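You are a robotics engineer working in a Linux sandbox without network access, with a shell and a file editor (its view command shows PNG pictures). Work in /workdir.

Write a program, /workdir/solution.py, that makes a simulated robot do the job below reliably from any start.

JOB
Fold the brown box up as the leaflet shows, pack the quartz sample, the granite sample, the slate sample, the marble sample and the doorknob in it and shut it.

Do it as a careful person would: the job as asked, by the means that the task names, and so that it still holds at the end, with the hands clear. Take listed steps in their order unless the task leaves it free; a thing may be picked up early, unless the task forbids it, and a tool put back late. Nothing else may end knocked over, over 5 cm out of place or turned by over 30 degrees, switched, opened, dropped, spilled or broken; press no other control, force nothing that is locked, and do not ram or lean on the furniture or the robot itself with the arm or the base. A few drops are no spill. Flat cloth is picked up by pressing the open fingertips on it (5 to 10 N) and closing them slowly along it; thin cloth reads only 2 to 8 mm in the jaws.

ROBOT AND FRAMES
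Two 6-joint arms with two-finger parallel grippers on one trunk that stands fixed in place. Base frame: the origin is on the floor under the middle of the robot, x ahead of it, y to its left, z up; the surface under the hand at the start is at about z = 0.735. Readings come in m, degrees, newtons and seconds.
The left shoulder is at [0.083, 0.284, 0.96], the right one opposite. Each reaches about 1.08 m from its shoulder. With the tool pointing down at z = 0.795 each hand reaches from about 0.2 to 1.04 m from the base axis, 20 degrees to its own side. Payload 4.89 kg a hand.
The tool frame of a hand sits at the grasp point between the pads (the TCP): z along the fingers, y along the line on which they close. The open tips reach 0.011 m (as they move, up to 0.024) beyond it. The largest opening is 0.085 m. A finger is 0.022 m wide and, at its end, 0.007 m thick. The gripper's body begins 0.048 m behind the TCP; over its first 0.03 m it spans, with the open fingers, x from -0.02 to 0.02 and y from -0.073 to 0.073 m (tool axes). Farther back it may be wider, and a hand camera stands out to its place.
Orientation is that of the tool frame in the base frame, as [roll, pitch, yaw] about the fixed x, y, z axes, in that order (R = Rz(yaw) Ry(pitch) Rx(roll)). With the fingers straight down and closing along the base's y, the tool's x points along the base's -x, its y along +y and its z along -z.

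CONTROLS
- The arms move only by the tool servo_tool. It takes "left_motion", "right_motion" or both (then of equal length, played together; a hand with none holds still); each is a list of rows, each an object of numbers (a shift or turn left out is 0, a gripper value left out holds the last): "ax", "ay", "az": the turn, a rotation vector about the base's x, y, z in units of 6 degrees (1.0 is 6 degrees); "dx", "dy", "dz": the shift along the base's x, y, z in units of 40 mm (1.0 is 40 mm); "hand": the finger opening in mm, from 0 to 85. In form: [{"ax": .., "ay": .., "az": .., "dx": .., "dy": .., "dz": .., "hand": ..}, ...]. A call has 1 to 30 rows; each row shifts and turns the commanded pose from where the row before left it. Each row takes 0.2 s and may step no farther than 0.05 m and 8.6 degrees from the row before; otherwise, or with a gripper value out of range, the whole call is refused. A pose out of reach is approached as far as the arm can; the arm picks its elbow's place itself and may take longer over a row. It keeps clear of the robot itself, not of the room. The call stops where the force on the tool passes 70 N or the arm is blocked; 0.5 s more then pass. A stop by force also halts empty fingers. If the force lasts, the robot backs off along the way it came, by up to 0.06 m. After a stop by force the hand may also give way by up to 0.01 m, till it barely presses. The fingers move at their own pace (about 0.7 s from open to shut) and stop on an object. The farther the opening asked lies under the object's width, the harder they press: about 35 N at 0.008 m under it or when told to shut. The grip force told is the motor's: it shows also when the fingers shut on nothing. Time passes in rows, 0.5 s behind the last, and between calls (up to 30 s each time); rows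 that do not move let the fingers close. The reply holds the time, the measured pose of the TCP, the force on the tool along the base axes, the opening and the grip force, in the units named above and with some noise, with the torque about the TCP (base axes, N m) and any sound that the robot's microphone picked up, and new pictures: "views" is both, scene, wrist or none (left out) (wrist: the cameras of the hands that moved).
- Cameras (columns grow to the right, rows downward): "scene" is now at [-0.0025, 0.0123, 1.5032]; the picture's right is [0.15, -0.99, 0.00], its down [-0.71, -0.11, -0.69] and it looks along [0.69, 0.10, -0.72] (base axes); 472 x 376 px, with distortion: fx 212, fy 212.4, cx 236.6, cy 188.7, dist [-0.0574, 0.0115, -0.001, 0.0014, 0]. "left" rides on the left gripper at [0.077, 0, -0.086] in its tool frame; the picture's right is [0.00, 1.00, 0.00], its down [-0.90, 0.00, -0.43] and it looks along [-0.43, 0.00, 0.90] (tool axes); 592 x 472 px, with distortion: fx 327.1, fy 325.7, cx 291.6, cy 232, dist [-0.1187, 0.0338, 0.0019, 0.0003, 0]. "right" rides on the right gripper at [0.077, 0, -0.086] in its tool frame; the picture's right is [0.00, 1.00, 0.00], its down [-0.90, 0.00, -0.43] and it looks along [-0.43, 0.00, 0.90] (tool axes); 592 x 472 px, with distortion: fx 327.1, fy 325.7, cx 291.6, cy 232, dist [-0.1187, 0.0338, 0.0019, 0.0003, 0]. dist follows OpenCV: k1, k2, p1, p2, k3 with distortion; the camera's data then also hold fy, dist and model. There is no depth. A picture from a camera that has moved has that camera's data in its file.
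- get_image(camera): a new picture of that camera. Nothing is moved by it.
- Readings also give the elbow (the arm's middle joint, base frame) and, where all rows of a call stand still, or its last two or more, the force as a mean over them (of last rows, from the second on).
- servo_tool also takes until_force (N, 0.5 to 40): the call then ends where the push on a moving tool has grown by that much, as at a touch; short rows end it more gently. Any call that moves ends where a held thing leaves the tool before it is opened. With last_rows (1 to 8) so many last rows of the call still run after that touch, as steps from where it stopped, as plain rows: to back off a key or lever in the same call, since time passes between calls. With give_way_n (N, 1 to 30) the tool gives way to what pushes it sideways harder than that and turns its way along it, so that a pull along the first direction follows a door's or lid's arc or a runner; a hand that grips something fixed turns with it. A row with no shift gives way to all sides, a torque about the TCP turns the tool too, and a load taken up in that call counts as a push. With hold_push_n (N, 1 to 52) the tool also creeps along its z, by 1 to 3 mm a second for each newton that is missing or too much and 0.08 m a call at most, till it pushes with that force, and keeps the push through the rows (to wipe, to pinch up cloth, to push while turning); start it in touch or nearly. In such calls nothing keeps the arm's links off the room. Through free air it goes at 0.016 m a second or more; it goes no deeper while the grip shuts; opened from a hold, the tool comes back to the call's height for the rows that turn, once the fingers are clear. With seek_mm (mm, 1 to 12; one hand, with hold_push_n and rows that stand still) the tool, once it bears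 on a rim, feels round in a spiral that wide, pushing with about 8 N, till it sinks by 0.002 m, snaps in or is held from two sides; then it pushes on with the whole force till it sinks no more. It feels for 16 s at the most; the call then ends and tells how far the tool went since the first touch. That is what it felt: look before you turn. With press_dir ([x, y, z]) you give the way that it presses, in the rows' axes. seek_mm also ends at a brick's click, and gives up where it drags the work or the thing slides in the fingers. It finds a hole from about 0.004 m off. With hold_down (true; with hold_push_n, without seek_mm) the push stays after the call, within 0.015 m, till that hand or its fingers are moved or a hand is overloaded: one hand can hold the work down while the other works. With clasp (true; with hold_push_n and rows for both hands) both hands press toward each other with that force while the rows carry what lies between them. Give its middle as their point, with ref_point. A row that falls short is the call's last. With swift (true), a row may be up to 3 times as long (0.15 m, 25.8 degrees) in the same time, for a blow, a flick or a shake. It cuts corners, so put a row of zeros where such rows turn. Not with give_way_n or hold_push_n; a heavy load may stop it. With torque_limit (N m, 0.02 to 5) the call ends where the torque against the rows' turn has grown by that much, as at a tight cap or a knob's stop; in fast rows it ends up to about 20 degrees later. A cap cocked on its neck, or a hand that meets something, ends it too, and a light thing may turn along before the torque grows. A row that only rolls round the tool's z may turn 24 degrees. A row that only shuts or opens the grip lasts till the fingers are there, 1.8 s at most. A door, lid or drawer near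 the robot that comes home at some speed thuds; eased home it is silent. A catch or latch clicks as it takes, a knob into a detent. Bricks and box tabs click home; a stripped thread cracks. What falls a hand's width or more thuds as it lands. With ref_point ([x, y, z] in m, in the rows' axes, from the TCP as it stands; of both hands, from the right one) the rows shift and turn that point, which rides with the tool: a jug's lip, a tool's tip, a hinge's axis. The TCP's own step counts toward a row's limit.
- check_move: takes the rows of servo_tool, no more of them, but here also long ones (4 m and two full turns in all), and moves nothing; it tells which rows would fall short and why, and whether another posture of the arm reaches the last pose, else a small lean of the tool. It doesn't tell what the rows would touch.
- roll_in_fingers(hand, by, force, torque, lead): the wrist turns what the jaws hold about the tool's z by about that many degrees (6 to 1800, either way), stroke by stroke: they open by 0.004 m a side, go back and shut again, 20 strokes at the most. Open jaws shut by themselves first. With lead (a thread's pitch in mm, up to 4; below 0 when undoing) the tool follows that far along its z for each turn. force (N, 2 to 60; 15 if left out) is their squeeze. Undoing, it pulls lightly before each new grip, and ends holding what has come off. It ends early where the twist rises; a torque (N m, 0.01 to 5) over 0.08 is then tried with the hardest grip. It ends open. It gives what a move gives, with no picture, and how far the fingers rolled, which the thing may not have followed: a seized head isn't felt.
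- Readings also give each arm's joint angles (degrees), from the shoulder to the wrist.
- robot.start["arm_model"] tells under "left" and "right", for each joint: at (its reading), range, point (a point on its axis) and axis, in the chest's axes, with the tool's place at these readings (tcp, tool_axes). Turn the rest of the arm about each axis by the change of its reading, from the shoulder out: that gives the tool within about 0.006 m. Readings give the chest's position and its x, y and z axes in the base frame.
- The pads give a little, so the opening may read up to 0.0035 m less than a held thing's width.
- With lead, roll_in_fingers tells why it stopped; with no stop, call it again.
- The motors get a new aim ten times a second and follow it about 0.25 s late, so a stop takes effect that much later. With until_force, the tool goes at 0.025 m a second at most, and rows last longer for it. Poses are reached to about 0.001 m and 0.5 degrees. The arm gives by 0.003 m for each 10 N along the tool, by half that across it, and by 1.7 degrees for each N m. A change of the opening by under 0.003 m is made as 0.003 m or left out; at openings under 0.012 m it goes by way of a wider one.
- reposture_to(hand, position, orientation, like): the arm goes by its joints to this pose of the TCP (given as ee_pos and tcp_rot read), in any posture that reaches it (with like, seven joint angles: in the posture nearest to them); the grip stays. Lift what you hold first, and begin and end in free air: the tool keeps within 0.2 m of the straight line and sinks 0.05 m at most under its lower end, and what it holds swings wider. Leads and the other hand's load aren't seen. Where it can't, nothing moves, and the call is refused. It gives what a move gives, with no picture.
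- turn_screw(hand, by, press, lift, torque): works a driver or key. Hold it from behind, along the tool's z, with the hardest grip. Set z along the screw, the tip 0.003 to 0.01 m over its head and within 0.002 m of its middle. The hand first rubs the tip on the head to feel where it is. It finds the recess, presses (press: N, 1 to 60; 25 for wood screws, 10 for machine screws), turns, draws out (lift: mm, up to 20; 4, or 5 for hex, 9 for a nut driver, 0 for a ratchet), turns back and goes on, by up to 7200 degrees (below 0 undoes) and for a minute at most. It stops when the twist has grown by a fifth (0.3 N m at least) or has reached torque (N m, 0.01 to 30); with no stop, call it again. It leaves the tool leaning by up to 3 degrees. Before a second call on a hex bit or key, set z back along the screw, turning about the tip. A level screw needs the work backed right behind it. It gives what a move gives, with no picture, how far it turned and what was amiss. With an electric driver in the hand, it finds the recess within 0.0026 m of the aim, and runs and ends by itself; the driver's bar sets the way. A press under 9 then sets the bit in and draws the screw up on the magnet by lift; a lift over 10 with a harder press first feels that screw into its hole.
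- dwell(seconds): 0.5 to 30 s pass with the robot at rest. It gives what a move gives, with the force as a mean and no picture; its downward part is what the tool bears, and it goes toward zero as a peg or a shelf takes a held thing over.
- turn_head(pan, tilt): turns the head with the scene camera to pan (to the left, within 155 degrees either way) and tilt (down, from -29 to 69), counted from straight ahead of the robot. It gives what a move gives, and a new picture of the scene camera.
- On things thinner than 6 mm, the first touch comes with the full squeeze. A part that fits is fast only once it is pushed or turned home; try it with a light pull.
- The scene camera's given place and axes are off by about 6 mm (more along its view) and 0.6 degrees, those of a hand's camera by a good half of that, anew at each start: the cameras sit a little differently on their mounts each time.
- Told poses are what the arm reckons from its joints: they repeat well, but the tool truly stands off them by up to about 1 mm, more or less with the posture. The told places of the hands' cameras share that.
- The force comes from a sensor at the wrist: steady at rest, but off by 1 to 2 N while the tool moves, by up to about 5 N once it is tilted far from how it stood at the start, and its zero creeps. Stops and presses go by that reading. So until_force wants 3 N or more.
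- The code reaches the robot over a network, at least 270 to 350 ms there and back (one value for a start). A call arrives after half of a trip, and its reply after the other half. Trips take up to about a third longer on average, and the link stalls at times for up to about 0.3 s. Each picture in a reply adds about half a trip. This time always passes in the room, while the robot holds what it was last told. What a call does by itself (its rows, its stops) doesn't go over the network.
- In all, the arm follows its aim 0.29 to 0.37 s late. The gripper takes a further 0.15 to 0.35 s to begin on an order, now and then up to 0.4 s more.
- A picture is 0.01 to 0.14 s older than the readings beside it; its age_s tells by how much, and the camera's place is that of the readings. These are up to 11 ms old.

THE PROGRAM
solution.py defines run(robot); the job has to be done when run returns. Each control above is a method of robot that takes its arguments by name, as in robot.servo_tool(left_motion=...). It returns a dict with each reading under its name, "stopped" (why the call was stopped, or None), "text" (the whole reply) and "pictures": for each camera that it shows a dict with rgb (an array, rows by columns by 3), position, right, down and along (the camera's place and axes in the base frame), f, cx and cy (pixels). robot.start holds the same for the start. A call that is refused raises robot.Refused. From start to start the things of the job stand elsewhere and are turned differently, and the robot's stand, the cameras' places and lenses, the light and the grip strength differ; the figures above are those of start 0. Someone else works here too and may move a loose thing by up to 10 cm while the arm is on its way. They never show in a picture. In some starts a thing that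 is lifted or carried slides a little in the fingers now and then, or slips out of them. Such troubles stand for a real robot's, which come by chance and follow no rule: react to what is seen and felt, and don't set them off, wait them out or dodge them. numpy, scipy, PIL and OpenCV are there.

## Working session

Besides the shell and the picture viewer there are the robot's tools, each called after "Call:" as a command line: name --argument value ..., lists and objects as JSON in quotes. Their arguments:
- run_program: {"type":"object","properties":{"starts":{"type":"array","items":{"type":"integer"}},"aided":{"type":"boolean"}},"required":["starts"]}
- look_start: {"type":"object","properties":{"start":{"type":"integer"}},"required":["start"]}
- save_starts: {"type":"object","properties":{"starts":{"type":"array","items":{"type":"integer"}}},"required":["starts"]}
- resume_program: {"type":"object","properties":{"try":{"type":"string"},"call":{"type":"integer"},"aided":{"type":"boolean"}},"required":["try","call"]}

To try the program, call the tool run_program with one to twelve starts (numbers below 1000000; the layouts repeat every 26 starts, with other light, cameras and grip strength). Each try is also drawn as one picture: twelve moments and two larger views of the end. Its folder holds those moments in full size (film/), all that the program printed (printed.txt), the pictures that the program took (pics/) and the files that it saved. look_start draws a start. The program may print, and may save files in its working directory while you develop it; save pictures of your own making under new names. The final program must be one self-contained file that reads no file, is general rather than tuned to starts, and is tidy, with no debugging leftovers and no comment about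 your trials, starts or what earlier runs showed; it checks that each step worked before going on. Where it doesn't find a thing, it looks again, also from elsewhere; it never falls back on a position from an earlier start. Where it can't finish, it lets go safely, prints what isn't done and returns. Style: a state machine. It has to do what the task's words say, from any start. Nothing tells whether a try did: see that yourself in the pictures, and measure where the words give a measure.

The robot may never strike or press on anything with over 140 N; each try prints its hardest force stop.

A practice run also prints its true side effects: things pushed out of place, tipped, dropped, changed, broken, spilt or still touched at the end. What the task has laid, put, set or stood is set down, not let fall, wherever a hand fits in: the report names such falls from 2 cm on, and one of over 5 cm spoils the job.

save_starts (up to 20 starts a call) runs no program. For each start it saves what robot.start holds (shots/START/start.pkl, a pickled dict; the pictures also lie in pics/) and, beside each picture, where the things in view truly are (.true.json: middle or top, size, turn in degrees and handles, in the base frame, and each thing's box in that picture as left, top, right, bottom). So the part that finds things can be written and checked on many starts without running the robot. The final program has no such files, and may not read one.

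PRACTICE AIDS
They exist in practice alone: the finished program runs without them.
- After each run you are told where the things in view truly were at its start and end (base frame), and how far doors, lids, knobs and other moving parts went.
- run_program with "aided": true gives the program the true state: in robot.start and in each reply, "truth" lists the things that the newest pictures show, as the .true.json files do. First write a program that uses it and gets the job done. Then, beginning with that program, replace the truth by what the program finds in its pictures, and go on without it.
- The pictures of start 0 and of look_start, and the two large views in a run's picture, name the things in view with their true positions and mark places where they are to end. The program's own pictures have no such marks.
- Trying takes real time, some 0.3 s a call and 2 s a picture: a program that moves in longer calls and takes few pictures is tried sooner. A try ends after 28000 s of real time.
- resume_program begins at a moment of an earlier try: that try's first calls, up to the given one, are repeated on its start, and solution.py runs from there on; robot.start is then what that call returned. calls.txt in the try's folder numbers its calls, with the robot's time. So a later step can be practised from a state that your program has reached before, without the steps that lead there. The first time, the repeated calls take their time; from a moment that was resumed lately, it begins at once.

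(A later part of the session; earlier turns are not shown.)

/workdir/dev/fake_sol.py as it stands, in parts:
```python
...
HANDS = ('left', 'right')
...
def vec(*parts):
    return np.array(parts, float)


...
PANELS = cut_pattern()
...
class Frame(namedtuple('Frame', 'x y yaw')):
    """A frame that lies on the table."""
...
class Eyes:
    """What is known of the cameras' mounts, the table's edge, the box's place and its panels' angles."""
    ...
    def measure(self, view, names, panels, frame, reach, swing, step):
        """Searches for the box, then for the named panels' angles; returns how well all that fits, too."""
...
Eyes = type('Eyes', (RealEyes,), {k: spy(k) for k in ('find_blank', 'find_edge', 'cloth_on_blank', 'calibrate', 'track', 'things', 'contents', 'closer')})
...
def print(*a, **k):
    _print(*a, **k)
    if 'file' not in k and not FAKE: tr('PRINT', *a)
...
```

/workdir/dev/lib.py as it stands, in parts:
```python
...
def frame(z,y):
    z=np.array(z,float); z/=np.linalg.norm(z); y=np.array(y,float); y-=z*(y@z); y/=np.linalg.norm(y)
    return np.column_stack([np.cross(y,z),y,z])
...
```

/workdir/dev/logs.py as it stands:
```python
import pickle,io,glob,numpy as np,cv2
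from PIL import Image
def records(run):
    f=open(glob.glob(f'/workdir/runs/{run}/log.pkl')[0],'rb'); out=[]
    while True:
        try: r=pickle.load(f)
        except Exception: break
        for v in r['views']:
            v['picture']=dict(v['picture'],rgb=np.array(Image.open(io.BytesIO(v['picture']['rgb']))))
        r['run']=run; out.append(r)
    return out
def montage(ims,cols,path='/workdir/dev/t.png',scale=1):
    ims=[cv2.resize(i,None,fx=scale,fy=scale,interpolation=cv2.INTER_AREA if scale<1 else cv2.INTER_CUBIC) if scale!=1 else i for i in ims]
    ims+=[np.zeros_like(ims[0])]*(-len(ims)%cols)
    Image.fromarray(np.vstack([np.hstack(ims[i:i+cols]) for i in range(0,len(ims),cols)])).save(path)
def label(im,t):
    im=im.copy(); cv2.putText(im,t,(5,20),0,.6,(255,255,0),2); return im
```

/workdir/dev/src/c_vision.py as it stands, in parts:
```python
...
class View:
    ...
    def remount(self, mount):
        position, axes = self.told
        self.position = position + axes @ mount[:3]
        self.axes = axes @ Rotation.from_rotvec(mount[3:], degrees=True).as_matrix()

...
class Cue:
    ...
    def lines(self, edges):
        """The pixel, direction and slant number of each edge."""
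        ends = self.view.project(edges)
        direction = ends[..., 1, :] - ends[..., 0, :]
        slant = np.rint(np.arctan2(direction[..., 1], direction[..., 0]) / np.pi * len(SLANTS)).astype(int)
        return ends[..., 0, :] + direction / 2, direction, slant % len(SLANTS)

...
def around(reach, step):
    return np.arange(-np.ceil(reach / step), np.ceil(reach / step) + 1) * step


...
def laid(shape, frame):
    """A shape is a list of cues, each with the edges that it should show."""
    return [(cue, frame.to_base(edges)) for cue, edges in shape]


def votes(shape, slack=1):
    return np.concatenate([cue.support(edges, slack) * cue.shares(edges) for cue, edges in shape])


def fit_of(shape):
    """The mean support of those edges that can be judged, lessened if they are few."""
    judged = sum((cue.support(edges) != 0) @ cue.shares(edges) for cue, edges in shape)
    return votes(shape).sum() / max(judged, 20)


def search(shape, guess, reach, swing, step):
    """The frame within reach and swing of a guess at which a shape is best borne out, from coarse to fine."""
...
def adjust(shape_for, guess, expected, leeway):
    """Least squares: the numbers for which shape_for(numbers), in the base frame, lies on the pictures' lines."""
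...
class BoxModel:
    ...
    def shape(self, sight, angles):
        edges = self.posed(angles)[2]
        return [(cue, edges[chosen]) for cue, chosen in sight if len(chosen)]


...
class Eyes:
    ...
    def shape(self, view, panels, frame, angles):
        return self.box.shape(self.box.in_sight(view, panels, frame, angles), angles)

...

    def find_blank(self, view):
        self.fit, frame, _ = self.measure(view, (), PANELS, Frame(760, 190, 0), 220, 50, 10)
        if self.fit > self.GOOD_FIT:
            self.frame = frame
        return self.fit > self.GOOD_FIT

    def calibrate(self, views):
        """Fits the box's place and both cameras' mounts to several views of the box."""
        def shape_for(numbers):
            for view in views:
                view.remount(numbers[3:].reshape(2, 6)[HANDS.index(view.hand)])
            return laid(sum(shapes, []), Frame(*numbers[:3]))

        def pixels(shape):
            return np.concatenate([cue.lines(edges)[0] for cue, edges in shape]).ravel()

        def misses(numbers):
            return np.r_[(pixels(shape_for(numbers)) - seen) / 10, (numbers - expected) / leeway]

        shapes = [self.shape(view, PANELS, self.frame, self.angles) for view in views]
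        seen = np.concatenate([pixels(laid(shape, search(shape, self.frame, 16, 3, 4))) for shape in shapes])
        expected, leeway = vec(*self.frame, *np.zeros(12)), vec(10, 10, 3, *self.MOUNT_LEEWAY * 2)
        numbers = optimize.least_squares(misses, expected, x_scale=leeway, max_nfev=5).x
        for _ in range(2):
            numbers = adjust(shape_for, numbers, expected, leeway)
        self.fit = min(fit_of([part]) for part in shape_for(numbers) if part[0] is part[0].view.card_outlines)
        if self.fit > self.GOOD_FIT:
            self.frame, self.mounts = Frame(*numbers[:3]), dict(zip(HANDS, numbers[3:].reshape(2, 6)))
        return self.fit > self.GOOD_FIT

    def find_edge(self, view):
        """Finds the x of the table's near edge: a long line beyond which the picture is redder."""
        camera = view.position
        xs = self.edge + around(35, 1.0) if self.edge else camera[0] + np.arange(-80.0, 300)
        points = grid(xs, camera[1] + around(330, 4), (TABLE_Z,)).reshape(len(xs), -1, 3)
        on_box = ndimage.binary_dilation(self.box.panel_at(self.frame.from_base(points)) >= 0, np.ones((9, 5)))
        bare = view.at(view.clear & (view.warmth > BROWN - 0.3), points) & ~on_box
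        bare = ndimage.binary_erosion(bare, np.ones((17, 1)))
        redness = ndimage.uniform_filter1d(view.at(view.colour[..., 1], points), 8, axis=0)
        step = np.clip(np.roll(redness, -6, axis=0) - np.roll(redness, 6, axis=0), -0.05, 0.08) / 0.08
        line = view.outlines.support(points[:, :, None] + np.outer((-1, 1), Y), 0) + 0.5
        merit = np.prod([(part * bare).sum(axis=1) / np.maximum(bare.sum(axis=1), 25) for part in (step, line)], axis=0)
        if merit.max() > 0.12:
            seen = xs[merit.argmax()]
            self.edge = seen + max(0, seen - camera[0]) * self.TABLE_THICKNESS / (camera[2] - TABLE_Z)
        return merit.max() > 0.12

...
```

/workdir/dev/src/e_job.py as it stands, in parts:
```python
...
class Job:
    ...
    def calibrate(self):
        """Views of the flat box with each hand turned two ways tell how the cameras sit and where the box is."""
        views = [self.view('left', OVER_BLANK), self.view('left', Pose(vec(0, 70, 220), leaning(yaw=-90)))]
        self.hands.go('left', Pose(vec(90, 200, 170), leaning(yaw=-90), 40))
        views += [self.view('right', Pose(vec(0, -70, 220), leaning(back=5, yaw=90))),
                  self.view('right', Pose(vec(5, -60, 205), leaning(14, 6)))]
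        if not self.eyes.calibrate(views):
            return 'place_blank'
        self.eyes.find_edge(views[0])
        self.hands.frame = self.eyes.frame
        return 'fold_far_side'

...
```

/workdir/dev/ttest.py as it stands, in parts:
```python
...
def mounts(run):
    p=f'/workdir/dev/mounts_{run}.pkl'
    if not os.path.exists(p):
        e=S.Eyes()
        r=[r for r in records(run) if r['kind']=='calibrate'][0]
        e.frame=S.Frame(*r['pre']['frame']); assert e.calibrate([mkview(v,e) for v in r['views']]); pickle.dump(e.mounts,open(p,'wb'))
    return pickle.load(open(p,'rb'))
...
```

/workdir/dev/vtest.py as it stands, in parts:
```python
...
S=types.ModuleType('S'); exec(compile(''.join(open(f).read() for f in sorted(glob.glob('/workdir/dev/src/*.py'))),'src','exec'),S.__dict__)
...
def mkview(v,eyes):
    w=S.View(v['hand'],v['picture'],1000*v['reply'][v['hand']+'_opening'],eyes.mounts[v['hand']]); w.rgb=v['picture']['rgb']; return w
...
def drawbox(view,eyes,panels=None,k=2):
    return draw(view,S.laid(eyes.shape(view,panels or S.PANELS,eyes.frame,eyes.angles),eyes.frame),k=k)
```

```bash
cd /workdir; for s in 0 14 21; do echo "=== $s"; grep -v SNAP runs/032_start$s/trace.txt | grep -E "EYES|PRINT" | cut -c1-170 | head -30; done; tail -5 runs/032_start21/trace.txt | cut -c1-250; ls runs/032_start21; cat runs/032_start21/printed.txt | tail
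```

```text
=== 0
   EYES find_blank True f0.28 [675.5 249.2  -3.5] err[ 1.3  0.9 -0. ]  cpu 0.7
   EYES find_edge True 552.0 cpu 0.0
   EYES things qua:[671.3 -95.3  -0.2] z8 f0.36 qua[ 1.3 -4.3]; sla:[758.4 -96.1  -0.2] z8 f0.31 sla[ 2.4 -5.1]; gra:[671.  -26.9   0.4] z8 f0.25 gra[ 1.  -3.9]; mar:[758
   EYES find_blank True f0.22 [676.  249.5  -3.5] err[ 1.9  1.1 -0. ]  cpu 0.6
   EYES find_edge True 553.0 cpu 0.0
   EYES cloth_on_blank None cpu 0.0
   EYES find_blank False f0.15 [599.  223.2   0. ] err[-2.   0.   1.4]  cpu 0.7
   EYES find_blank False f0.14 [599.  223.2   0. ] err[-2.   0.   1.4]  cpu 0.7
   EYES find_blank True f0.19 [601.3 222.   -1.3] err[ 0.4 -0.9  0.1]  cpu 0.6
   EYES find_edge True 555.0 cpu 0.0
   EYES things qua:[671.6 -95.   -0.2] z8 f0.36 qua[ 1.6 -4. ]; mar:[758.6 -26.4   0.3] z8 f0.29 mar[ 2.6 -3.4]; gra:[671.6 -26.8   0.6] z8 f0.22 gra[ 1.6 -3.8]; sla:[758
   EYES find_blank False f0.13 [601.3 222.   -1.3] err[ 0.4 -1.1  0.1]  cpu 0.7
   EYES find_blank False f0.14 [601.3 222.   -1.3] err[ 0.4 -1.1  0.1]  cpu 0.9
   EYES find_blank True f0.18 [601.3 221.9  -1.3] err[ 0.4 -1.   0.1]  cpu 0.7
   EYES find_edge True 555.0 cpu 0.0
   EYES things qua:[671.6 -95.    0.1] z8 f0.36 qua[ 1.6 -4. ]; mar:[758.6 -26.4   1. ] z8 f0.29 mar[ 2.6 -3.4]; gra:[671.4 -26.8   0.2] z8 f0.22 gra[ 1.4 -3.8]; sla:[758
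   EYES find_blank False f0.13 [601.3 221.9  -1.3] err[ 0.3 -1.2  0.1]  cpu 0.7
   EYES find_blank False f0.13 [601.3 221.9  -1.3] err[ 0.3 -1.2  0.1]  cpu 0.7
   EYES find_blank True f0.19 [601.4 221.8  -1.3] err[ 0.6 -1.2  0.1]  cpu 0.6
   EYES find_edge True 558.0 cpu 0.0
   EYES things qua:[671.3 -95.   -0.2] z8 f0.36 qua[ 1.3 -4. ]; mar:[758.3 -26.6   0.3] z8 f0.27 mar[ 2.3 -3.6]; sla:[758.6 -95.6   0. ] z8 f0.24 sla[ 2.6 -4.6]; gra:[670
   EYES find_blank False f0.13 [601.4 221.8  -1.3] err[ 0.5 -1.4  0.1]  cpu 0.6
   EYES find_blank False f0.14 [601.4 221.8  -1.3] err[ 0.5 -1.4  0.1]  cpu 0.8
   EYES find_blank True f0.19 [601.3 221.8  -1.3] err[ 0.4 -1.1  0.1]  cpu 0.7
   EYES find_edge True 555.0 cpu 0.0
   EYES things qua:[671.5 -94.9  -0.1] z8 f0.35 qua[ 1.5 -3.9]; mar:[758.3 -26.4  -0.5] z8 f0.27 mar[ 2.3 -3.4]; sla:[758.5 -95.4  -0. ] z8 f0.24 sla[ 2.5 -4.4]; gra:[671
   EYES find_blank False f0.13 [601.3 221.8  -1.3] err[ 0.3 -1.3  0.1]  cpu 0.6
PRINT Could not survey: it does not come right.
PRINT Not done: survey; free_blank; place_blank; calibrate; fold_far_side; fold_near_side; fold_front_ears; square_sides; raise_front; roll_front; lock_front; shift_box; 
PRINT END t122 n47  {'survey': 6, 'place_blank': 6}
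=== 14
   EYES find_blank True f0.20 [826.8 178.1  -7.9] err[-0.1  0.2 -0.3]  cpu 0.8
   EYES find_edge True 694.2754364089776 cpu 0.0
   EYES things qua:[ 810.9 -156.3   -1. ] z8 f0.30 qua[-2.1 -6.3]; sla:[ 895.5 -157.5   -1.4] z8 f0.19 sla[-3.5 -7.5]; mar:[895.8 -91.   -0.6] z8 f0.17 mar[-3.2 -9. ]; gr
   EYES find_blank True f0.24 [830.  179.3  -7.7] err[ 2.9  1.4 -0.1]  cpu 0.6
   EYES find_edge True 704.2754364089776 cpu 0.0
   EYES cloth_on_blank None cpu 0.0
   EYES find_blank False f0.12 [750.3 159.1   0. ] err[-1.5  1.5  2. ]  cpu 0.5
   EYES find_blank False f0.14 [750.3 159.1   0. ] err[-1.5  1.5  2. ]  cpu 0.6
   EYES find_blank True f0.21 [753.6 159.3  -2.1] err[ 1.8  1.7 -0.1]  cpu 0.6
   EYES find_edge True 700.2258896896261 cpu 0.0
   EYES things qua:[ 810.8 -156.9   -0.6] z8 f0.31 qua[-2.2 -6.9]; mar:[895.9 -90.3   0.6] z8 f0.23 mar[-3.1 -8.3]; sla:[ 895.5 -157.5    0.7] z8 f0.15 sla[-3.5 -7.5]; do
   EYES things mar:[896.8 -90.5   0.5] z8 f0.28 mar[-2.2 -8.5]; sla:[ 896.5 -157.7   -2.8] z8 f0.18 sla[-2.5 -7.7]; qua:[ 811.5 -156.5   -0.6] z8 f0.14 qua[-1.5 -6.5]; do
   EYES things qua:[ 810.6 -156.1   -0.8] z8 f0.27 qua[-2.4 -6.1]; sla:[ 895.3 -156.6   -0.1] z8 f0.24 sla[-3.7 -6.6]; gra:[810.9 -88.5  -0.5] z8 f0.16 gra[-2.1 -6.5]; do
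   EYES things qua:[ 808.7 -159.2   -0.8] z8 f0.32 qua[-4.3 -9.2]; mar:[895.8 -93.9   0.2] z8 f0.28 mar[ -3.2 -11.9]; sla:[ 895.5 -159.9    0.2] z8 f0.22 sla[-3.5 -9.9]; 
   EYES find_blank False f0.12 [753.6 159.3  -2.1] err[ 1.9  1.7 -0.1]  cpu 0.6
   EYES find_blank False f0.13 [753.6 159.3  -2.1] err[ 1.9  1.7 -0.1]  cpu 0.6
   EYES find_blank True f0.20 [753.7 159.4  -2.1] err[ 1.9  1.8 -0. ]  cpu 0.6
   EYES find_edge True 701.1876347229671 cpu 0.0
   EYES things qua:[ 810.8 -156.8   -0.7] z8 f0.31 qua[-2.2 -6.8]; mar:[895.8 -90.5   0.2] z8 f0.24 mar[-3.2 -8.5]; sla:[ 895.5 -157.4    0.9] z8 f0.16 sla[-3.5 -7.4]; do
   EYES things mar:[896.6 -90.2  -0.2] z8 f0.28 mar[-2.4 -8.2]; sla:[ 896.4 -157.    -0.1] z8 f0.20 sla[-2.6 -7. ]; doo:[ 971.  -125.2    9.3] z8 f0.30 doo[-4.  -8.2]; cp
   EYES things qua:[ 810.9 -156.2   -0.3] z8 f0.27 qua[-2.1 -6.2]; sla:[ 895.6 -156.7   -0.2] z8 f0.24 sla[-3.4 -6.7]; gra:[811.3 -88.2  -0.1] z8 f0.16 gra[-1.7 -6.2]; do
   EYES things qua:[ 808.9 -158.9   -0.9] z8 f0.31 qua[-4.1 -8.9]; mar:[895.7 -93.6  -0.7] z8 f0.28 mar[ -3.3 -11.6]; sla:[ 895.4 -159.7   -0.3] z8 f0.21 sla[-3.6 -9.7]; 
   EYES things qua:[ 809.4 -157.1   -0.6] z8 f0.30 qua[-3.6 -7.1]; mar:[894.4 -90.   -6.3] z8 f0.25 mar[-4.6 -8. ]; doo:[ 969.5 -125.1   14.9] z8 f0.28 doo[-5.5 -8.1]; cp
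   EYES things mar:[897.5 -92.9  -0.4] z8 f0.28 mar[ -1.5 -10.9]; sla:[ 897.5 -158.6   -0.4] z8 f0.20 sla[-1.5 -8.6]; doo:[ 971.5 -126.7   -5.6] z8 f0.29 doo[-3.5 -9.7]; 
   EYES find_blank False f0.13 [753.7 159.4  -2.1] err[ 2.   1.8 -0.1]  cpu 0.6
   EYES find_blank False f0.12 [753.7 159.4  -2.1] err[ 2.   1.8 -0.1]  cpu 0.5
   EYES find_blank True f0.19 [753.5 159.5  -2.1] err[ 1.6  1.9 -0.1]  cpu 0.6
   EYES find_edge True 700.0831864054231 cpu 0.0
   EYES things qua:[ 810.9 -157.1   -0.6] z8 f0.31 qua[-2.1 -7.1]; mar:[896.  -90.8   2.8] z8 f0.25 mar[-3.  -8.8]; sla:[ 895.6 -157.8   -0.3] z8 f0.17 sla[-3.4 -7.8]; do
   EYES things mar:[896.9 -90.4   0.3] z8 f0.28 mar[-2.1 -8.4]; sla:[ 896.5 -157.     0.2] z8 f0.19 sla[-2.5 -7. ]; doo:[ 970.9 -125.     9.3] z8 f0.30 doo[-4.1 -8. ]; cp
=== 21
   EYES find_blank True f0.29 [857.4 174.4   5.7] err[2.5 1.6 0.2]  cpu 0.6
   EYES find_edge True 700.7374568622246 cpu 0.0
   EYES things qua:[ 812.9 -160.3    6. ] z8 f0.36 qua[4.9 2.7]; sla:[ 899.4 -150.4    6.7] z8 f0.31 sla[5.4 3.6]; mar:[891.1 -82.4   6.6] z8 f0.30 mar[5.1 3.6]; gra:[804
   EYES find_blank True f0.23 [858.6 176.    5.6] err[3.8 3.1 0.1]  cpu 0.6
   EYES find_edge True 705.7374568622246 cpu 0.0
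   EYES cloth_on_blank None cpu 0.0
   EYES find_blank False f0.13 [751.7 167.6   0. ] err[ 0.5  2.4 -0.1]  cpu 0.5
   EYES find_blank False f0.14 [751.7 167.6   0. ] err[ 0.5  2.4 -0.1]  cpu 0.6
   EYES find_blank True f0.25 [754.9 166.1   0.4] err[3.5 1.1 0.2]  cpu 0.5
   EYES find_edge True 701.7086624735642 cpu 0.0
   EYES things qua:[ 813.  -160.     6.1] z8 f0.37 qua[5. 3.]; mar:[890.9 -82.2   6.8] z8 f0.32 mar[4.9 3.8]; sla:[ 899.3 -150.     5.6] z8 f0.31 sla[5.3 4. ]; gra:[804.2
   EYES find_blank False f0.15 [754.9 166.1   0.4] err[3.6 1.  0.3]  cpu 0.5
   EYES find_blank False f0.13 [754.9 166.1   0.4] err[3.6 1.  0.3]  cpu 0.6
   EYES find_blank True f0.25 [754.6 166.6   0.4] err[3.2 1.5 0.2]  cpu 0.7
   EYES find_edge True 701.7613244507936 cpu 0.0
   EYES things qua:[ 812.7 -159.8    6.2] z8 f0.36 qua[4.7 3.2]; sla:[ 899.1 -149.8    5.6] z8 f0.30 sla[5.1 4.2]; mar:[890.9 -82.    6.6] z8 f0.30 mar[4.9 4. ]; gra:[803
   EYES find_blank False f0.15 [754.6 166.6   0.4] err[3.3 1.4 0.3]  cpu 0.6
   EYES find_blank False f0.14 [754.6 166.6   0.4] err[3.3 1.4 0.3]  cpu 0.6
   EYES find_blank True f0.26 [754.9 166.4   0.5] err[3.5 1.3 0.2]  cpu 0.6
   EYES find_edge True 701.7666610019444 cpu 0.0
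   EYES things qua:[ 812.7 -159.8    6.5] z8 f0.36 qua[4.7 3.2]; sla:[ 899.1 -149.7    5.4] z8 f0.30 sla[5.1 4.3]; mar:[890.8 -82.    6.6] z8 f0.30 mar[4.8 4. ]; gra:[803
   EYES find_blank False f0.14 [754.9 166.4   0.5] err[3.6 1.2 0.4]  cpu 0.6
   EYES find_blank False f0.14 [754.9 166.4   0.5] err[3.6 1.2 0.4]  cpu 0.6
== survey n=37 SNAP {'state': 'survey', 'holder': None, 'edge': 701.7666610019444, 'goal_y': 168.02743839436909, 'cloth': None, 'frame': (754.8925333196527, 166.3575802200748, 0.45735155208759476), 'angles': {'base': 0.0, 'front wall': 0.0, 'wall top
#38 picture left | 
   EYES find_blank False f0.14 [754.9 166.4   0.5] err[3.6 1.2 0.4]  cpu 0.6
#39 t84 survey servo L[-53.7  53.6 329.4] f[ 0.1  0.3 -0.3] w85.3 |  b[-3.5 -1.2] -0.2
#40 picture left | 
calls.txt
film
film.png
log.pkl
pics
printed.txt
solution.py
trace.txt
```

```bash
cd /workdir; tail -4 runs/032_start21/calls.txt | cut -c1-250; cat dev/vtest.py; cat dev/replay.py
```

```text
37 79.5 s get_image
38 81.2 s get_image
39 84.4 s servo_tool
40 85.0 s get_image
"""offline vision checks"""
import sys,time,json,glob; sys.path.insert(0,'/workdir/dev')
import numpy as np,cv2,types,vis
from logs import *
S=types.ModuleType('S'); exec(compile(''.join(open(f).read() for f in sorted(glob.glob('/workdir/dev/src/*.py'))),'src','exec'),S.__dict__)
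np.set_printoptions(precision=1,suppress=True,linewidth=200)
def mkview(v,eyes):
    w=S.View(v['hand'],v['picture'],1000*v['reply'][v['hand']+'_opening'],eyes.mounts[v['hand']]); w.rgb=v['picture']['rgb']; return w
def shot(s,hand='left'):
    cam=vis.load(f'/workdir/shots/{s}/pics/000_{hand}.png'); return dict(hand=hand,picture=cam,reply={hand+'_opening':.085})
def draw(view,shape,k=2,im=None):
    if im is None:
        im=cv2.resize(view.rgb,None,fx=k,fy=k,interpolation=cv2.INTER_CUBIC); im=(255*(im/255.)**.75).astype(np.uint8)
    for cue,edges in shape:
        for p,s in zip(cue.lines(edges)[0],cue.support(edges)):
            c=(0,90,255) if s==0 else ((255,255,0) if s>0 else (255,0,255)) if cue is view.dashes else (0,255,0) if s>0 else (255,0,0)
            if np.abs(p).max()<2000: cv2.circle(im,(int(((p[0]+.5)*k-.5)*16),int(((p[1]+.5)*k-.5)*16)),14,c,-1,cv2.LINE_AA,4)
    return im
def drawbox(view,eyes,panels=None,k=2):
    return draw(view,S.laid(eyes.shape(view,panels or S.PANELS,eyes.frame,eyes.angles),eyes.frame),k=k)
import sys; sys.path.insert(0,'/workdir/dev')
from vtest import *
SH=dict(zip(['near side','far side','near front ear','far front ear','near back ear','far back ear','near wing','far wing','flap','front wall','wall top','inner wall','back wall','lid'],'ns fs nfe ffe nbe fbe nw fw fl F T I B lid'.split()))
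TN={'near side': 'left side', 'far side': 'right side', 'near front ear': 'left front ear', 'far front ear': 'right front ear','near back ear': 'left back ear', 'far back ear': 'right back ear', 'near wing': 'left lid wing', 'far wing': 'right lid wing','flap': 'lid flap'}
LID=('lid','near wing','far wing','flap')
def replay(run,show=(),jitter=0,quiet=False):
    e=S.Eyes(); ims=[]; g=np.random.default_rng(1); out=[]
    for r in records(run):
        k=r['kind']
        if k not in('calibrate','track'): continue
        e.frame=S.Frame(*(np.array(r['pre']['frame'])+jitter*g.normal(size=3)*[1,1,.3])); e.angles=dict(r['pre']['angles']); t=time.time()
        vs=[mkview(v,e) for v in r['views']]; names=(); panels=S.PANELS
        if k=='calibrate': ok=e.calibrate(vs)
        else:
            names=r['args'][0]
            if r['state']=='raise_front' and len(names)==1: names=('near side','far side','near front ear','far front ear','front wall'); e.angles.update({'wall top':3,'inner wall':1})
            if r['args'][1] is True: panels=LID; e.angles['back wall']=0
            elif r['args'][1]: panels=r['args'][1]
            ok=e.track(vs[0],names,panels)
        tf=r['true_frame']; d=np.array(e.frame)-tf if tf else None
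        tru=lambda n:(f"{r['truth']['brown box '+TN.get(n,n)]['now']:.0f}" if 'brown box '+TN.get(n,n) in r['truth'] else f"~{r['ang'].get(n,0):.0f}")
        if not quiet: print(f"{r['n']:3d} {r['state'][:15]:15s} {'ok' if ok else 'NO'} {e.fit:.2f}",d,*[f"{SH[n]} {e.angles[n]:.0f}/{tru(n)}" for n in names],f'{time.time()-t:.1f}s',*(e.mounts.values() if k=='calibrate' else ()))
        if r['n'] in show: ims+=[label(drawbox(v,e,panels),f"{r['n']} {r['state']}")[:640] for v in vs]
    return ims
if __name__=='__main__':
    for run in sys.argv[1:]: print('--',run); replay(run,jitter=2)
```

```bash
cd /workdir; grep -v SNAP runs/032_start12/trace.txt | grep -E "EYES|PRINT" | cut -c1-200
```

```text
   EYES find_blank True f0.36 [733.3 173.3  16. ] err[-3.3 -1.5  0.1]  cpu 0.7
   EYES find_edge True 547.3000000000001 cpu 0.0
   EYES things qua:[ 651.1 -203.7    6.7] z8 f0.34 qua[-0.9  0.3]; sla:[ 736.7 -193.5    6.8] z8 f0.31 sla[-1.3  0.5]; mar:[ 728.8 -126.4    7.8] z8 f0.31 mar[-1.2  0.6]; gra:[ 643.1 -136.3    6.7] z8
   EYES find_blank True f0.37 [734.5 172.2  16. ] err[-2.1 -2.5  0.1]  cpu 0.6
   EYES find_edge True 549.3000000000001 cpu 0.0
   EYES cloth_on_blank None cpu 0.0
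   EYES find_blank True f0.32 [602.  122.1   2.2] err[-3.1 -1.7 -0. ]  cpu 0.6
   EYES find_edge True 546.5312769010044 cpu 0.0
   EYES cloth_on_blank None cpu 0.0
   EYES find_blank True f0.33 [595.7 123.4   0.8] err[-3.  -1.4  0.1]  cpu 0.7
   EYES find_edge True 545.8996745995356 cpu 0.1
   EYES cloth_on_blank None cpu 0.0
   EYES calibrate True f0.31 [599.2 125.6   0.9] err[0.2 1.  0.1]  cpu 0.8
   EYES find_edge True 549.139324809662 cpu 0.0
   EYES track True f0.25 [599.3 126.8   1.5] err[0.5 1.2 0.2] fs 89/90 cpu 0.4
   EYES track True f0.26 [601.8 126.3   1.4] err[0.6 0.4 0.1] ns 89/89 fs 90/90 nfe -22/? ffe -35/-36 cpu 1.8
   EYES track True f0.26 [601.9 126.7   1.3] err[0.4 0.7 0.1] ns 83/83 fs 90/90 nfe 80/82 ffe -35/? cpu 1.6
   EYES track True f0.26 [602.  126.3   1.3] err[0.6 0.3 0.1] ns 83/83 fs 85/84 nfe 80/82 ffe 82/83 cpu 1.6
   EYES track True f0.27 [602.6 126.7   1.4] err[0.8 0.6 0.1] ns 90/90 fs 93/92 nfe 81/82 ffe 82/83 cpu 1.6
   EYES track True f0.27 [598.1 124.7   0.7] err[1.1 0.5 0.1] ns 89/? fs 93/? nfe 81/82 ffe 82/83 F -0/? cpu 2.0
   EYES track True f0.26 [599.2 124.7   0.6] err[0.6 0.3 0.3] ns 86/85 fs 88/87 nfe 80/82 ffe 82/84 F 41/41 cpu 2.0
   EYES track True f0.17 [600.1 129.7   0.4] err[0.7 5.1 0.1] F 83/90 cpu 0.5
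   EYES track True f0.22 [600.8 130.2   0.4] err[0.4 2.8 0. ] F 86/90 cpu 0.6
   EYES track True f0.24 [600.9 128.3   0.3] err[ 0.5  0.9 -0.1] F 88/90 cpu 0.6
   EYES things qua:[ 652.8 -203.6    6.2] z8 f0.37 qua[0.8 0.4]; mar:[ 730.7 -127.2    6.5] z8 f0.30 mar[ 0.7 -0.2]; sla:[ 738.5 -194.     6.5] z8 f0.28 sla[ 0.5 -0. ]; gra:[ 644.7 -137.9    6.5] z8 f
   EYES track True f0.29 [595.3  29.4   0.3] err[0.5 1.6 0.3] nbe -22/? fbe -37/-36 cpu 1.2
   EYES track True f0.28 [596.3  29.7   0.1] err[0.5 1.5 0.1] nbe 93/92 fbe -37/? cpu 1.1
   EYES track True f0.29 [597.   29.8  -0.1] err[0.7 1.4 0.3] nbe 93/92 fbe 93/92 cpu 1.1
   EYES track True f0.23 [598.3  28.7  -0.3] err[1.7 0.1 0.1] B 33/? cpu 0.6
   EYES track True f0.37 [597.9  31.4  -0.3] err[0.8 2.2 0.2]  cpu 0.1
   EYES track True f0.33 [598.9  31.2  -0.2] err[1.8 2.  0.3] nw 100/99 cpu 0.3
   EYES track True f0.34 [599.6  31.5  -0.1] err[2.  2.3 0.3] fw 96/94 cpu 0.3
   EYES track True f0.30 [598.9  30.1  -0.3] err[1.3 0.8 0.1] fl 62/63 cpu 0.3
   EYES track True f0.25 [598.2  29.3  -0.5] err[1.1 0.7 0. ] B 26/? cpu 0.6
   EYES contents  cpu 0.0
   EYES closer :[ 652.9 -204.8    6.7] z8 f0.32 qua[ 0.9 -0.8]; cpu 0.5
   EYES track True f0.25 [598.2  29.3  -0.5] err[ 0.9  0.6 -0.2] B 26/? cpu 0.5
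   EYES contents [-33.2 -38. ] 0 f0.39; cpu 0.2
   EYES closer :[ 645.3 -136.9    7. ] z8 f0.21 gra[ 1.3 -0.9]; cpu 0.4
   EYES track True f0.26 [598.3  29.3  -0.5] err[ 0.9  0.9 -0.2] B 26/? cpu 0.5
   EYES contents [-33.1 -37.9] -0 f0.38; [ 33.1 -37.9] 0 f0.29; cpu 0.4
   EYES closer :[ 738.5 -194.9    7. ] z8 f0.28 sla[ 0.5 -0.9]; cpu 0.5
   EYES track True f0.26 [598.3  29.4  -0.5] err[ 1.   1.  -0.2] B 26/? cpu 0.5
   EYES contents [-33.  -38.7] -0 f0.40; [-33.   15.6] 0 f0.32; [ 33.1 -38.1] 0 f0.30; cpu 0.6
   EYES closer :[ 730.7 -127.3    7. ] z8 f0.31 mar[ 0.7 -0.3]; cpu 0.5
   EYES track True f0.26 [598.1  29.1  -0.5] err[ 0.8  0.7 -0.2] B 26/? cpu 0.6
   EYES contents [-33.1 -38.7] -0 f0.40; [32.6 15.2] 0 f0.37; [-33.   15.5] 0 f0.33; [ 33.1 -38.3] -0 f0.31; cpu 0.9
   EYES closer :[ 809.5 -153.1  -16.8] z8 f0.36 doo[ 0.5 -1.1]; cpu 0.1
   EYES track True f0.26 [598.3  29.1  -0.5] err[ 0.9  0.8 -0.2] B 26/? cpu 0.5
   EYES contents [-33.1 -38.7] -0 f0.40; [32.6 15.3] 0 f0.37; [-33.   15.6] 0 f0.34; [ 33.1 -38.3] -0 f0.32; [ 0.6 54.2] -5 f0.34; cpu 0.7
   EYES track True f0.27 [598.2  28.8  -0.5] err[ 0.8  0.5 -0.1] B 48/51 lid 39/34 cpu 1.2
   EYES track True f0.32 [599.3  27.5  -0.2] err[0.6 1.1 0.2] lid 93/93 cpu 0.9
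   EYES track True f0.31 [639.2  27.   -0. ] err[1.  0.7 0.2] lid 93/93 cpu 1.0
PRINT The box is folded, packed and shut.
PRINT END t733 n292 fs=90 nfe=90 ffe=90 fw=94 fl=86 F=90 T=82 I=97 lid=93 {'place_blank': 3, 'raise_front': 2, 'roll_front': 2}
```

```bash
cd /workdir; free -m; dmesg 2>/dev/null | tail -3; ls -la --time-style=full-iso runs/032_start21/ runs/032_start21/pics | tail -22; ls -la --time-style=full-iso runs/032_start0/trace.txt runs/032_start14/trace.txt runs/032_start12/trace.txt; cat /sys/fs/cgroup/memory.max /sys/fs/cgroup/memory.events 2>/dev/null
```

```text
               total        used        free      shared  buff/cache   available
Mem:            3984         287        3764          13         114        3697
Swap:              0           0           0
-rw-r--r-- 1 agent agent    277 1970-01-01 00:00:00.000000000 +0000 027_left.json
-rw-r--r-- 1 agent agent 331533 1970-01-01 00:00:00.000000000 +0000 027_left.png
-rw-r--r-- 1 agent agent    277 1970-01-01 00:00:00.000000000 +0000 028_left.json
-rw-r--r-- 1 agent agent 328983 1970-01-01 00:00:00.000000000 +0000 028_left.png
-rw-r--r-- 1 agent agent    272 1970-01-01 00:00:00.000000000 +0000 031_left.json
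-rw-r--r-- 1 agent agent 346586 1970-01-01 00:00:00.000000000 +0000 031_left.png
-rw-r--r-- 1 agent agent    276 1970-01-01 00:00:00.000000000 +0000 033_right.json
-rw-r--r-- 1 agent agent 328808 1970-01-01 00:00:00.000000000 +0000 033_right.png
-rw-r--r-- 1 agent agent    272 1970-01-01 00:00:00.000000000 +0000 037_left.json
-rw-r--r-- 1 agent agent 330344 1970-01-01 00:00:00.000000000 +0000 037_left.png
-rw-r--r-- 1 agent agent    275 1970-01-01 00:00:00.000000000 +0000 038_left.json
-rw-r--r-- 1 agent agent 332870 1970-01-01 00:00:00.000000000 +0000 038_left.png
-rw-r--r-- 1 agent agent    272 1970-01-01 00:00:00.000000000 +0000 041_left.json
-rw-r--r-- 1 agent agent 349519 1970-01-01 00:00:00.000000000 +0000 041_left.png
-rw-r--r-- 1 agent agent    272 1970-01-01 00:00:00.000000000 +0000 043_right.json
-rw-r--r-- 1 agent agent 331004 1970-01-01 00:00:00.000000000 +0000 043_right.png
-rw-r--r-- 1 agent agent    275 1970-01-01 00:00:00.000000000 +0000 047_left.json
-rw-r--r-- 1 agent agent 332632 1970-01-01 00:00:00.000000000 +0000 047_left.png
-rw-r--r-- 1 agent agent    275 1970-01-01 00:00:00.000000000 +0000 048_left.json
-rw-r--r-- 1 agent agent 329623 1970-01-01 00:00:00.000000000 +0000 048_left.png
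-rw-r--r-- 1 agent agent    275 1970-01-01 00:00:00.000000000 +0000 051_left.json
-rw-r--r-- 1 agent agent 346394 1970-01-01 00:00:00.000000000 +0000 051_left.png
-rw-r--r-- 1 agent agent  23287 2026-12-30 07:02:25.278113416 +0000 runs/032_start0/trace.txt
-rw-r--r-- 1 agent agent 104159 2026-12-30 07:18:24.024622105 +0000 runs/032_start12/trace.txt
-rw-r--r-- 1 agent agent  27644 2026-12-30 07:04:12.441235651 +0000 runs/032_start14/trace.txt
```

```bash
cd /workdir; cat > dev/q.py <<'E'
import sys; sys.path.insert(0,'/workdir/dev')
from vtest import *
ims=[]
for run,ns in (('032_start0',(1,3)),('032_start14',(3,)),('032_start21',(3,))):
    R=[r for r in records(run) if r['kind']=='find_blank']
    for k in ns:
        r=R[k-1] if k==3 else R[k]
        e=S.Eyes(); v=mkview(r['views'][0],e); e.frame=S.Frame(*r['true_frame'])
        fit,e.frame,_=e.measure(v,(),S.PANELS,e.frame,9,3,3)
        print(run,r['n'],fit,v.card_outlines.faint)
        ims.append(label(drawbox(v,e,k=2)[:640],f"{run} {r['n']} {fit:.2f}"))
montage(ims,2,scale=.8)
E
python3 dev/q.py
```

```text
032_start0 6 0.21674388369316508 0.048249684
032_start0 13 0.14575206681282116 0.046636425
032_start14 13 0.1229990781950928 0.05691631
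032_start21 13 0.13002490122828603 0.04771559
```

View /workdir/dev/t.png

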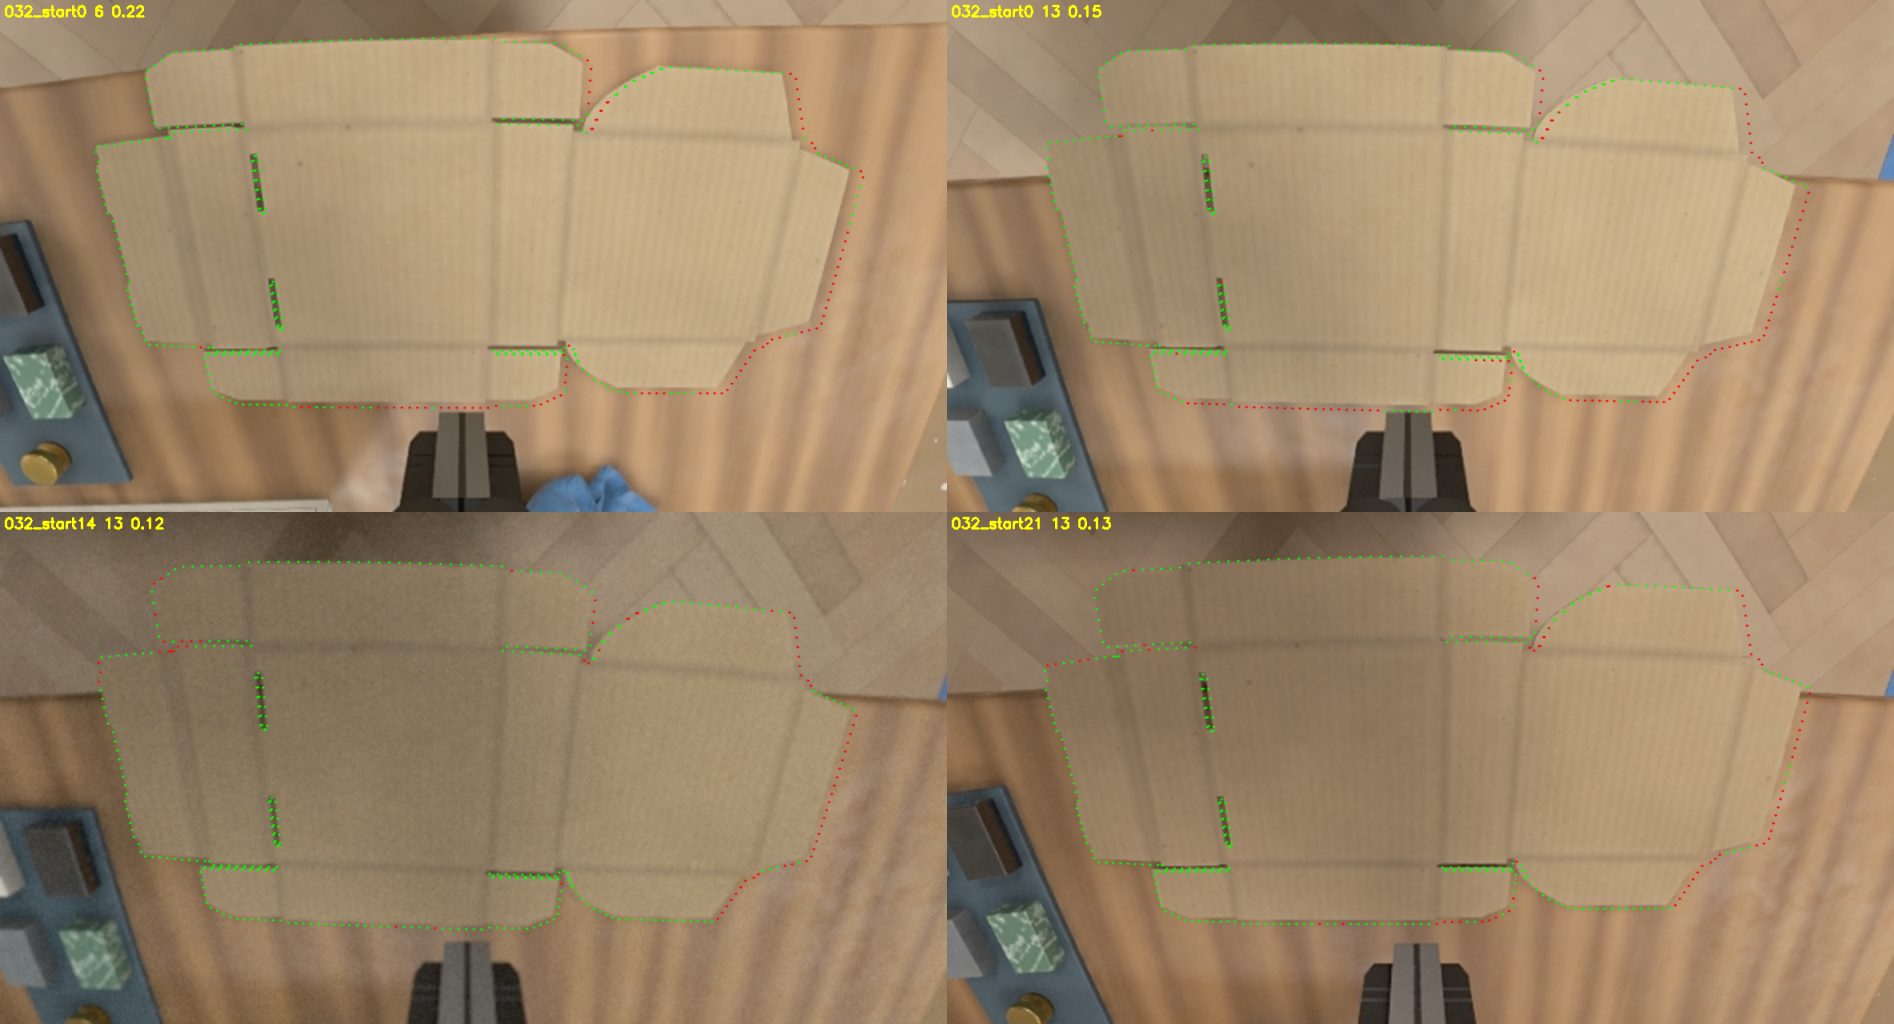

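```bash
cd /workdir; python3 - <<'E'
import re
p='dev/src/c_vision.py'; s=open(p).read()
old=s[s.index("    def find_blank(self, view):"):s.index("    def find_edge(self, view):")]
new='''    def find_blank(self, view):
        """Finds the flat box anywhere on the robot's left."""
        guess = self.frame or Frame(760, 190, 0)
        return self.calibrate([view], search(self.shape(view, PANELS, guess, self.angles), guess, 220, 50, 10))

    def calibrate(self, views, frame):
        """Fits the box's place and the cameras' mounts to views of the box, which lies about at frame."""
        def shape_for(numbers):
            for view in views:
                view.remount(numbers[3:].reshape(2, 6)[HANDS.index(view.hand)])
            return laid(sum(shapes, []), Frame(*numbers[:3]))

        def pixels(shape):
            return np.concatenate([cue.lines(edges)[0] for cue, edges in shape]).ravel()

        def misses(numbers):
            return np.r_[(pixels(shape_for(numbers)) - seen) / 10, (numbers - expected) / leeway]

        def best_match(view, shape):
            """The shape's pixels where it matches best, with the camera a little nearer or farther."""
            matches = []
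            for depth in around(10, 5):
                view.remount(vec(0, 0, depth, 0, 0, 0))
                placed = laid(shape, search(shape, frame, 16, 3, 4))
                matches.append((votes(placed).sum(), pixels(placed)))
            return max(matches, key=lambda match: match[0])[1]

        shapes = [self.shape(view, PANELS, frame, self.angles) for view in views]
        seen = np.concatenate([best_match(view, shape) for view, shape in zip(views, shapes)])
        expected, leeway = vec(*frame, *np.zeros(12)), vec(10, 10, 3, *self.MOUNT_LEEWAY * 2)
        numbers = optimize.least_squares(misses, expected, x_scale=leeway, max_nfev=5).x
        for _ in range(2):
            numbers = adjust(shape_for, numbers, expected, leeway)
        self.fit = min(fit_of([part]) for part in shape_for(numbers) if part[0] is part[0].view.card_outlines)
        if self.fit > self.GOOD_FIT:
            self.frame, self.mounts = Frame(*numbers[:3]), dict(zip(HANDS, numbers[3:].reshape(2, 6)))
        return self.fit > self.GOOD_FIT

'''
s=s.replace(old,new); open(p,'w').write(s)
p='dev/src/e_job.py'; s=open(p).read()
s=s.replace("self.eyes.calibrate(views)","self.eyes.calibrate(views, self.eyes.frame)"); open(p,'w').write(s)
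E
cat > dev/q.py <<'E'
import sys; sys.path.insert(0,'/workdir/dev')
from vtest import *
import json
for run in ('032_start0','032_start14','032_start21','032_start12','031_start5','031_start10','031_start24','031_start22'):
    R=[r for r in records(run) if r['kind'] in('find_blank','calibrate')]
    for r in R[:5]:
        e=S.Eyes(); vs=[mkview(v,e) for v in r['views']]; e.frame=r['pre']['frame'] and S.Frame(*r['pre']['frame']); t=time.time()
        ok=e.find_blank(vs[0]) if r['kind']=='find_blank' else e.calibrate(vs,e.frame)
        print(run,r['n'],r['kind'],ok,f"{e.fit:.2f} was {r['fit']:.2f}",np.array(e.frame)-r['true_frame'],e.mounts['left'],f'{time.time()-t:.1f}s')
E
python3 dev/q.py
```

```text
032_start0 1 find_blank True 0.37 was 0.28 [-0.6 -0.8 -0. ] [ 0.   1.4 -7.5 -0.   0.3  0.1] 1.2s
032_start0 6 find_blank True 0.38 was 0.22 [-0.8 -0.1  0. ] [ 0.   1.6 -7.8 -0.   0.3  0.2] 1.0s
032_start0 13 find_blank True 0.31 was 0.15 [-0.6 -0.2 -0. ] [ 0.1  1.6 -7.9 -0.1  0.3  0.2] 1.0s
032_start0 14 find_blank True 0.31 was 0.14 [-0.5 -0.1 -0. ] [ 0.1  1.6 -7.8 -0.1  0.3  0.2] 1.0s
032_start0 16 find_blank True 0.36 was 0.19 [-0.8 -1.1 -0. ] [-0.   1.7 -8.1  0.1  0.3  0.1] 1.1s
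032_start14 1 find_blank True 0.31 was 0.20 [ 2.5 -0.6 -0.3] [ 0.   0.4 -3.6 -0.2 -0.1 -0. ] 1.4s
032_start14 6 find_blank True 0.30 was 0.24 [ 2.5  0.9 -0.1] [-0.2  0.7 -4.  -0.2  0.1  0. ] 1.0s
032_start14 13 find_blank True 0.19 was 0.12 [ 2.6  2.  -0.1] [ 0.   0.7 -4.  -0.1  0.1  0. ] 1.1s
032_start14 14 find_blank True 0.20 was 0.14 [ 2.7  2.3 -0.1] [-0.   0.7 -4.  -0.2  0.1  0.1] 1.1s
032_start14 16 find_blank True 0.23 was 0.21 [ 2.3  1.4 -0.1] [-0.1  0.6 -3.4 -0.2  0.1  0.1] 1.2s
032_start21 1 find_blank True 0.36 was 0.29 [4.7 1.3 0.1] [ 0.1  0.6 -4.7 -0.3  0.1  0.1] 1.3s
032_start21 6 find_blank True 0.37 was 0.23 [3.3 1.1 0.1] [ 0.1  1.  -5.4 -0.2  0.1  0.1] 1.0s
032_start21 13 find_blank True 0.25 was 0.13 [3.9 0.6 0.3] [ 0.1  1.  -5.2 -0.1  0.1  0. ] 1.0s
032_start21 14 find_blank True 0.26 was 0.14 [3.9 0.6 0.4] [ 0.1  1.  -5.  -0.1  0.1  0. ] 1.0s
032_start21 16 find_blank True 0.29 was 0.25 [3.8 0.6 0.1] [-0.1  0.8 -4.7 -0.2  0.1  0.1] 1.2s
032_start12 1 find_blank True 0.36 was 0.36 [-2.2 -0.9  0.1] [-0.  -0.1  0.1 -0.2  0.1  0. ] 1.2s
032_start12 6 find_blank True 0.37 was 0.37 [-1.3 -2.   0.1] [-0.  -0.1 -0.1 -0.2  0.   0. ] 1.0s
032_start12 13 find_blank True 0.32 was 0.32 [-2.1 -1.2 -0. ] [-0.  -0.1 -0.3 -0.2  0.1  0. ] 1.0s
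032_start12 20 find_blank True 0.33 was 0.33 [-2.1 -1.   0.1] [-0.  -0.1 -0.1 -0.2  0.   0. ] 1.0s
032_start12 29 calibrate True 0.31 was 0.31 [0.2 1.  0.1] [ 5.1  2.6  0.9 -0.1 -0.2 -0.2] 2.8s
031_start5 1 find_blank True 0.36 was 0.28 [-3.2  1.4  0.1] [-0.1  0.6 -4.1 -0.   0.2  0.1] 1.4s
031_start5 6 find_blank True 0.37 was 0.34 [-3.8  2.5  0.1] [-0.1  0.9 -3.5  0.3  0.2  0.1] 1.1s
031_start5 16 find_blank True 0.37 was 0.29 [-2.1  3.   0.1] [-0.1  0.8 -4.1 -0.1  0.3  0.2] 1.1s
031_start5 26 find_blank True 0.34 was 0.26 [-2.1  2.6  0.2] [-0.1  0.8 -3.9 -0.1  0.3  0.1] 1.1s
031_start5 33 find_blank True 0.34 was 0.25 [-2.7  2.8  0.2] [-0.1  0.8 -4.1  0.   0.3  0.1] 1.2s
031_start10 1 find_blank True 0.37 was 0.25 [-2.9 -2.1 -0.5] [ 0.2 -0.6  5.8  0.3  0.  -0. ] 1.4s
031_start10 6 find_blank True 0.37 was 0.20 [-5.9  1.6 -0.3] [ 0.1 -0.9  5.7  0.6  0.2  0.1] 1.1s
031_start10 16 find_blank True 0.36 was 0.21 [-4.7  1.6 -0.2] [ 0.1 -0.9  5.3  0.4  0.2  0.1] 1.2s
031_start10 26 find_blank True 0.32 was 0.19 [-5.4  1.5 -0.4] [ 0.1 -0.9  5.4  0.5  0.2  0.1] 1.2s
031_start10 33 find_blank True 0.33 was 0.18 [-5.5  1.4 -0.4] [ 0.1 -0.8  5.3  0.5  0.1  0.1] 1.2s
031_start24 1 find_blank True 0.38 was 0.35 [ 4.3 -3.3  0.4] [-0.  -0.7  4.3  0.   0.   0. ] 1.4s
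031_start24 6 find_blank True 0.38 was 0.26 [ 1.8 -5.8  0.3] [-0.1 -1.2  5.5 -0.  -0.1 -0.1] 1.2s
031_start24 16 find_blank True 0.39 was 0.26 [ 1.7 -5.4  0.2] [ 0.3 -1.   5.6  0.  -0.1 -0.1] 1.1s
031_start24 26 find_blank True 0.39 was 0.25 [ 1.  -6.   0.4] [ 0.1 -1.1  5.8  0.1 -0.2 -0.1] 1.1s
031_start24 37 find_blank True 0.39 was -0.05 [-0.5 -5.1  0.2] [ 0.2 -0.9  4.8  0.2 -0.1 -0.1] 1.1s
031_start22 1 find_blank True 0.37 was 0.33 [-3.4 -1.1 -0.2] [-0.  -0.3  2.5  0.1 -0.1 -0. ] 1.5s
031_start22 6 find_blank True 0.35 was 0.32 [-5.1  0.9 -0.1] [ 0.1 -0.4  2.5  0.3 -0.1 -0. ] 1.1s
031_start22 16 find_blank True 0.34 was 0.33 [-5.2  1.1 -0.1] [ 0.  -0.4  2.4  0.3 -0.1 -0. ] 1.1s
031_start22 26 find_blank True 0.34 was 0.33 [-4.7  0.9 -0.1] [ 0.  -0.4  2.4  0.2 -0.1 -0. ] 1.1s
031_start22 36 find_blank True 0.34 was 0.32 [-4.8  0.8 -0.1] [ 0.1 -0.4  2.4  0.2 -0.1 -0. ] 1.0s
```

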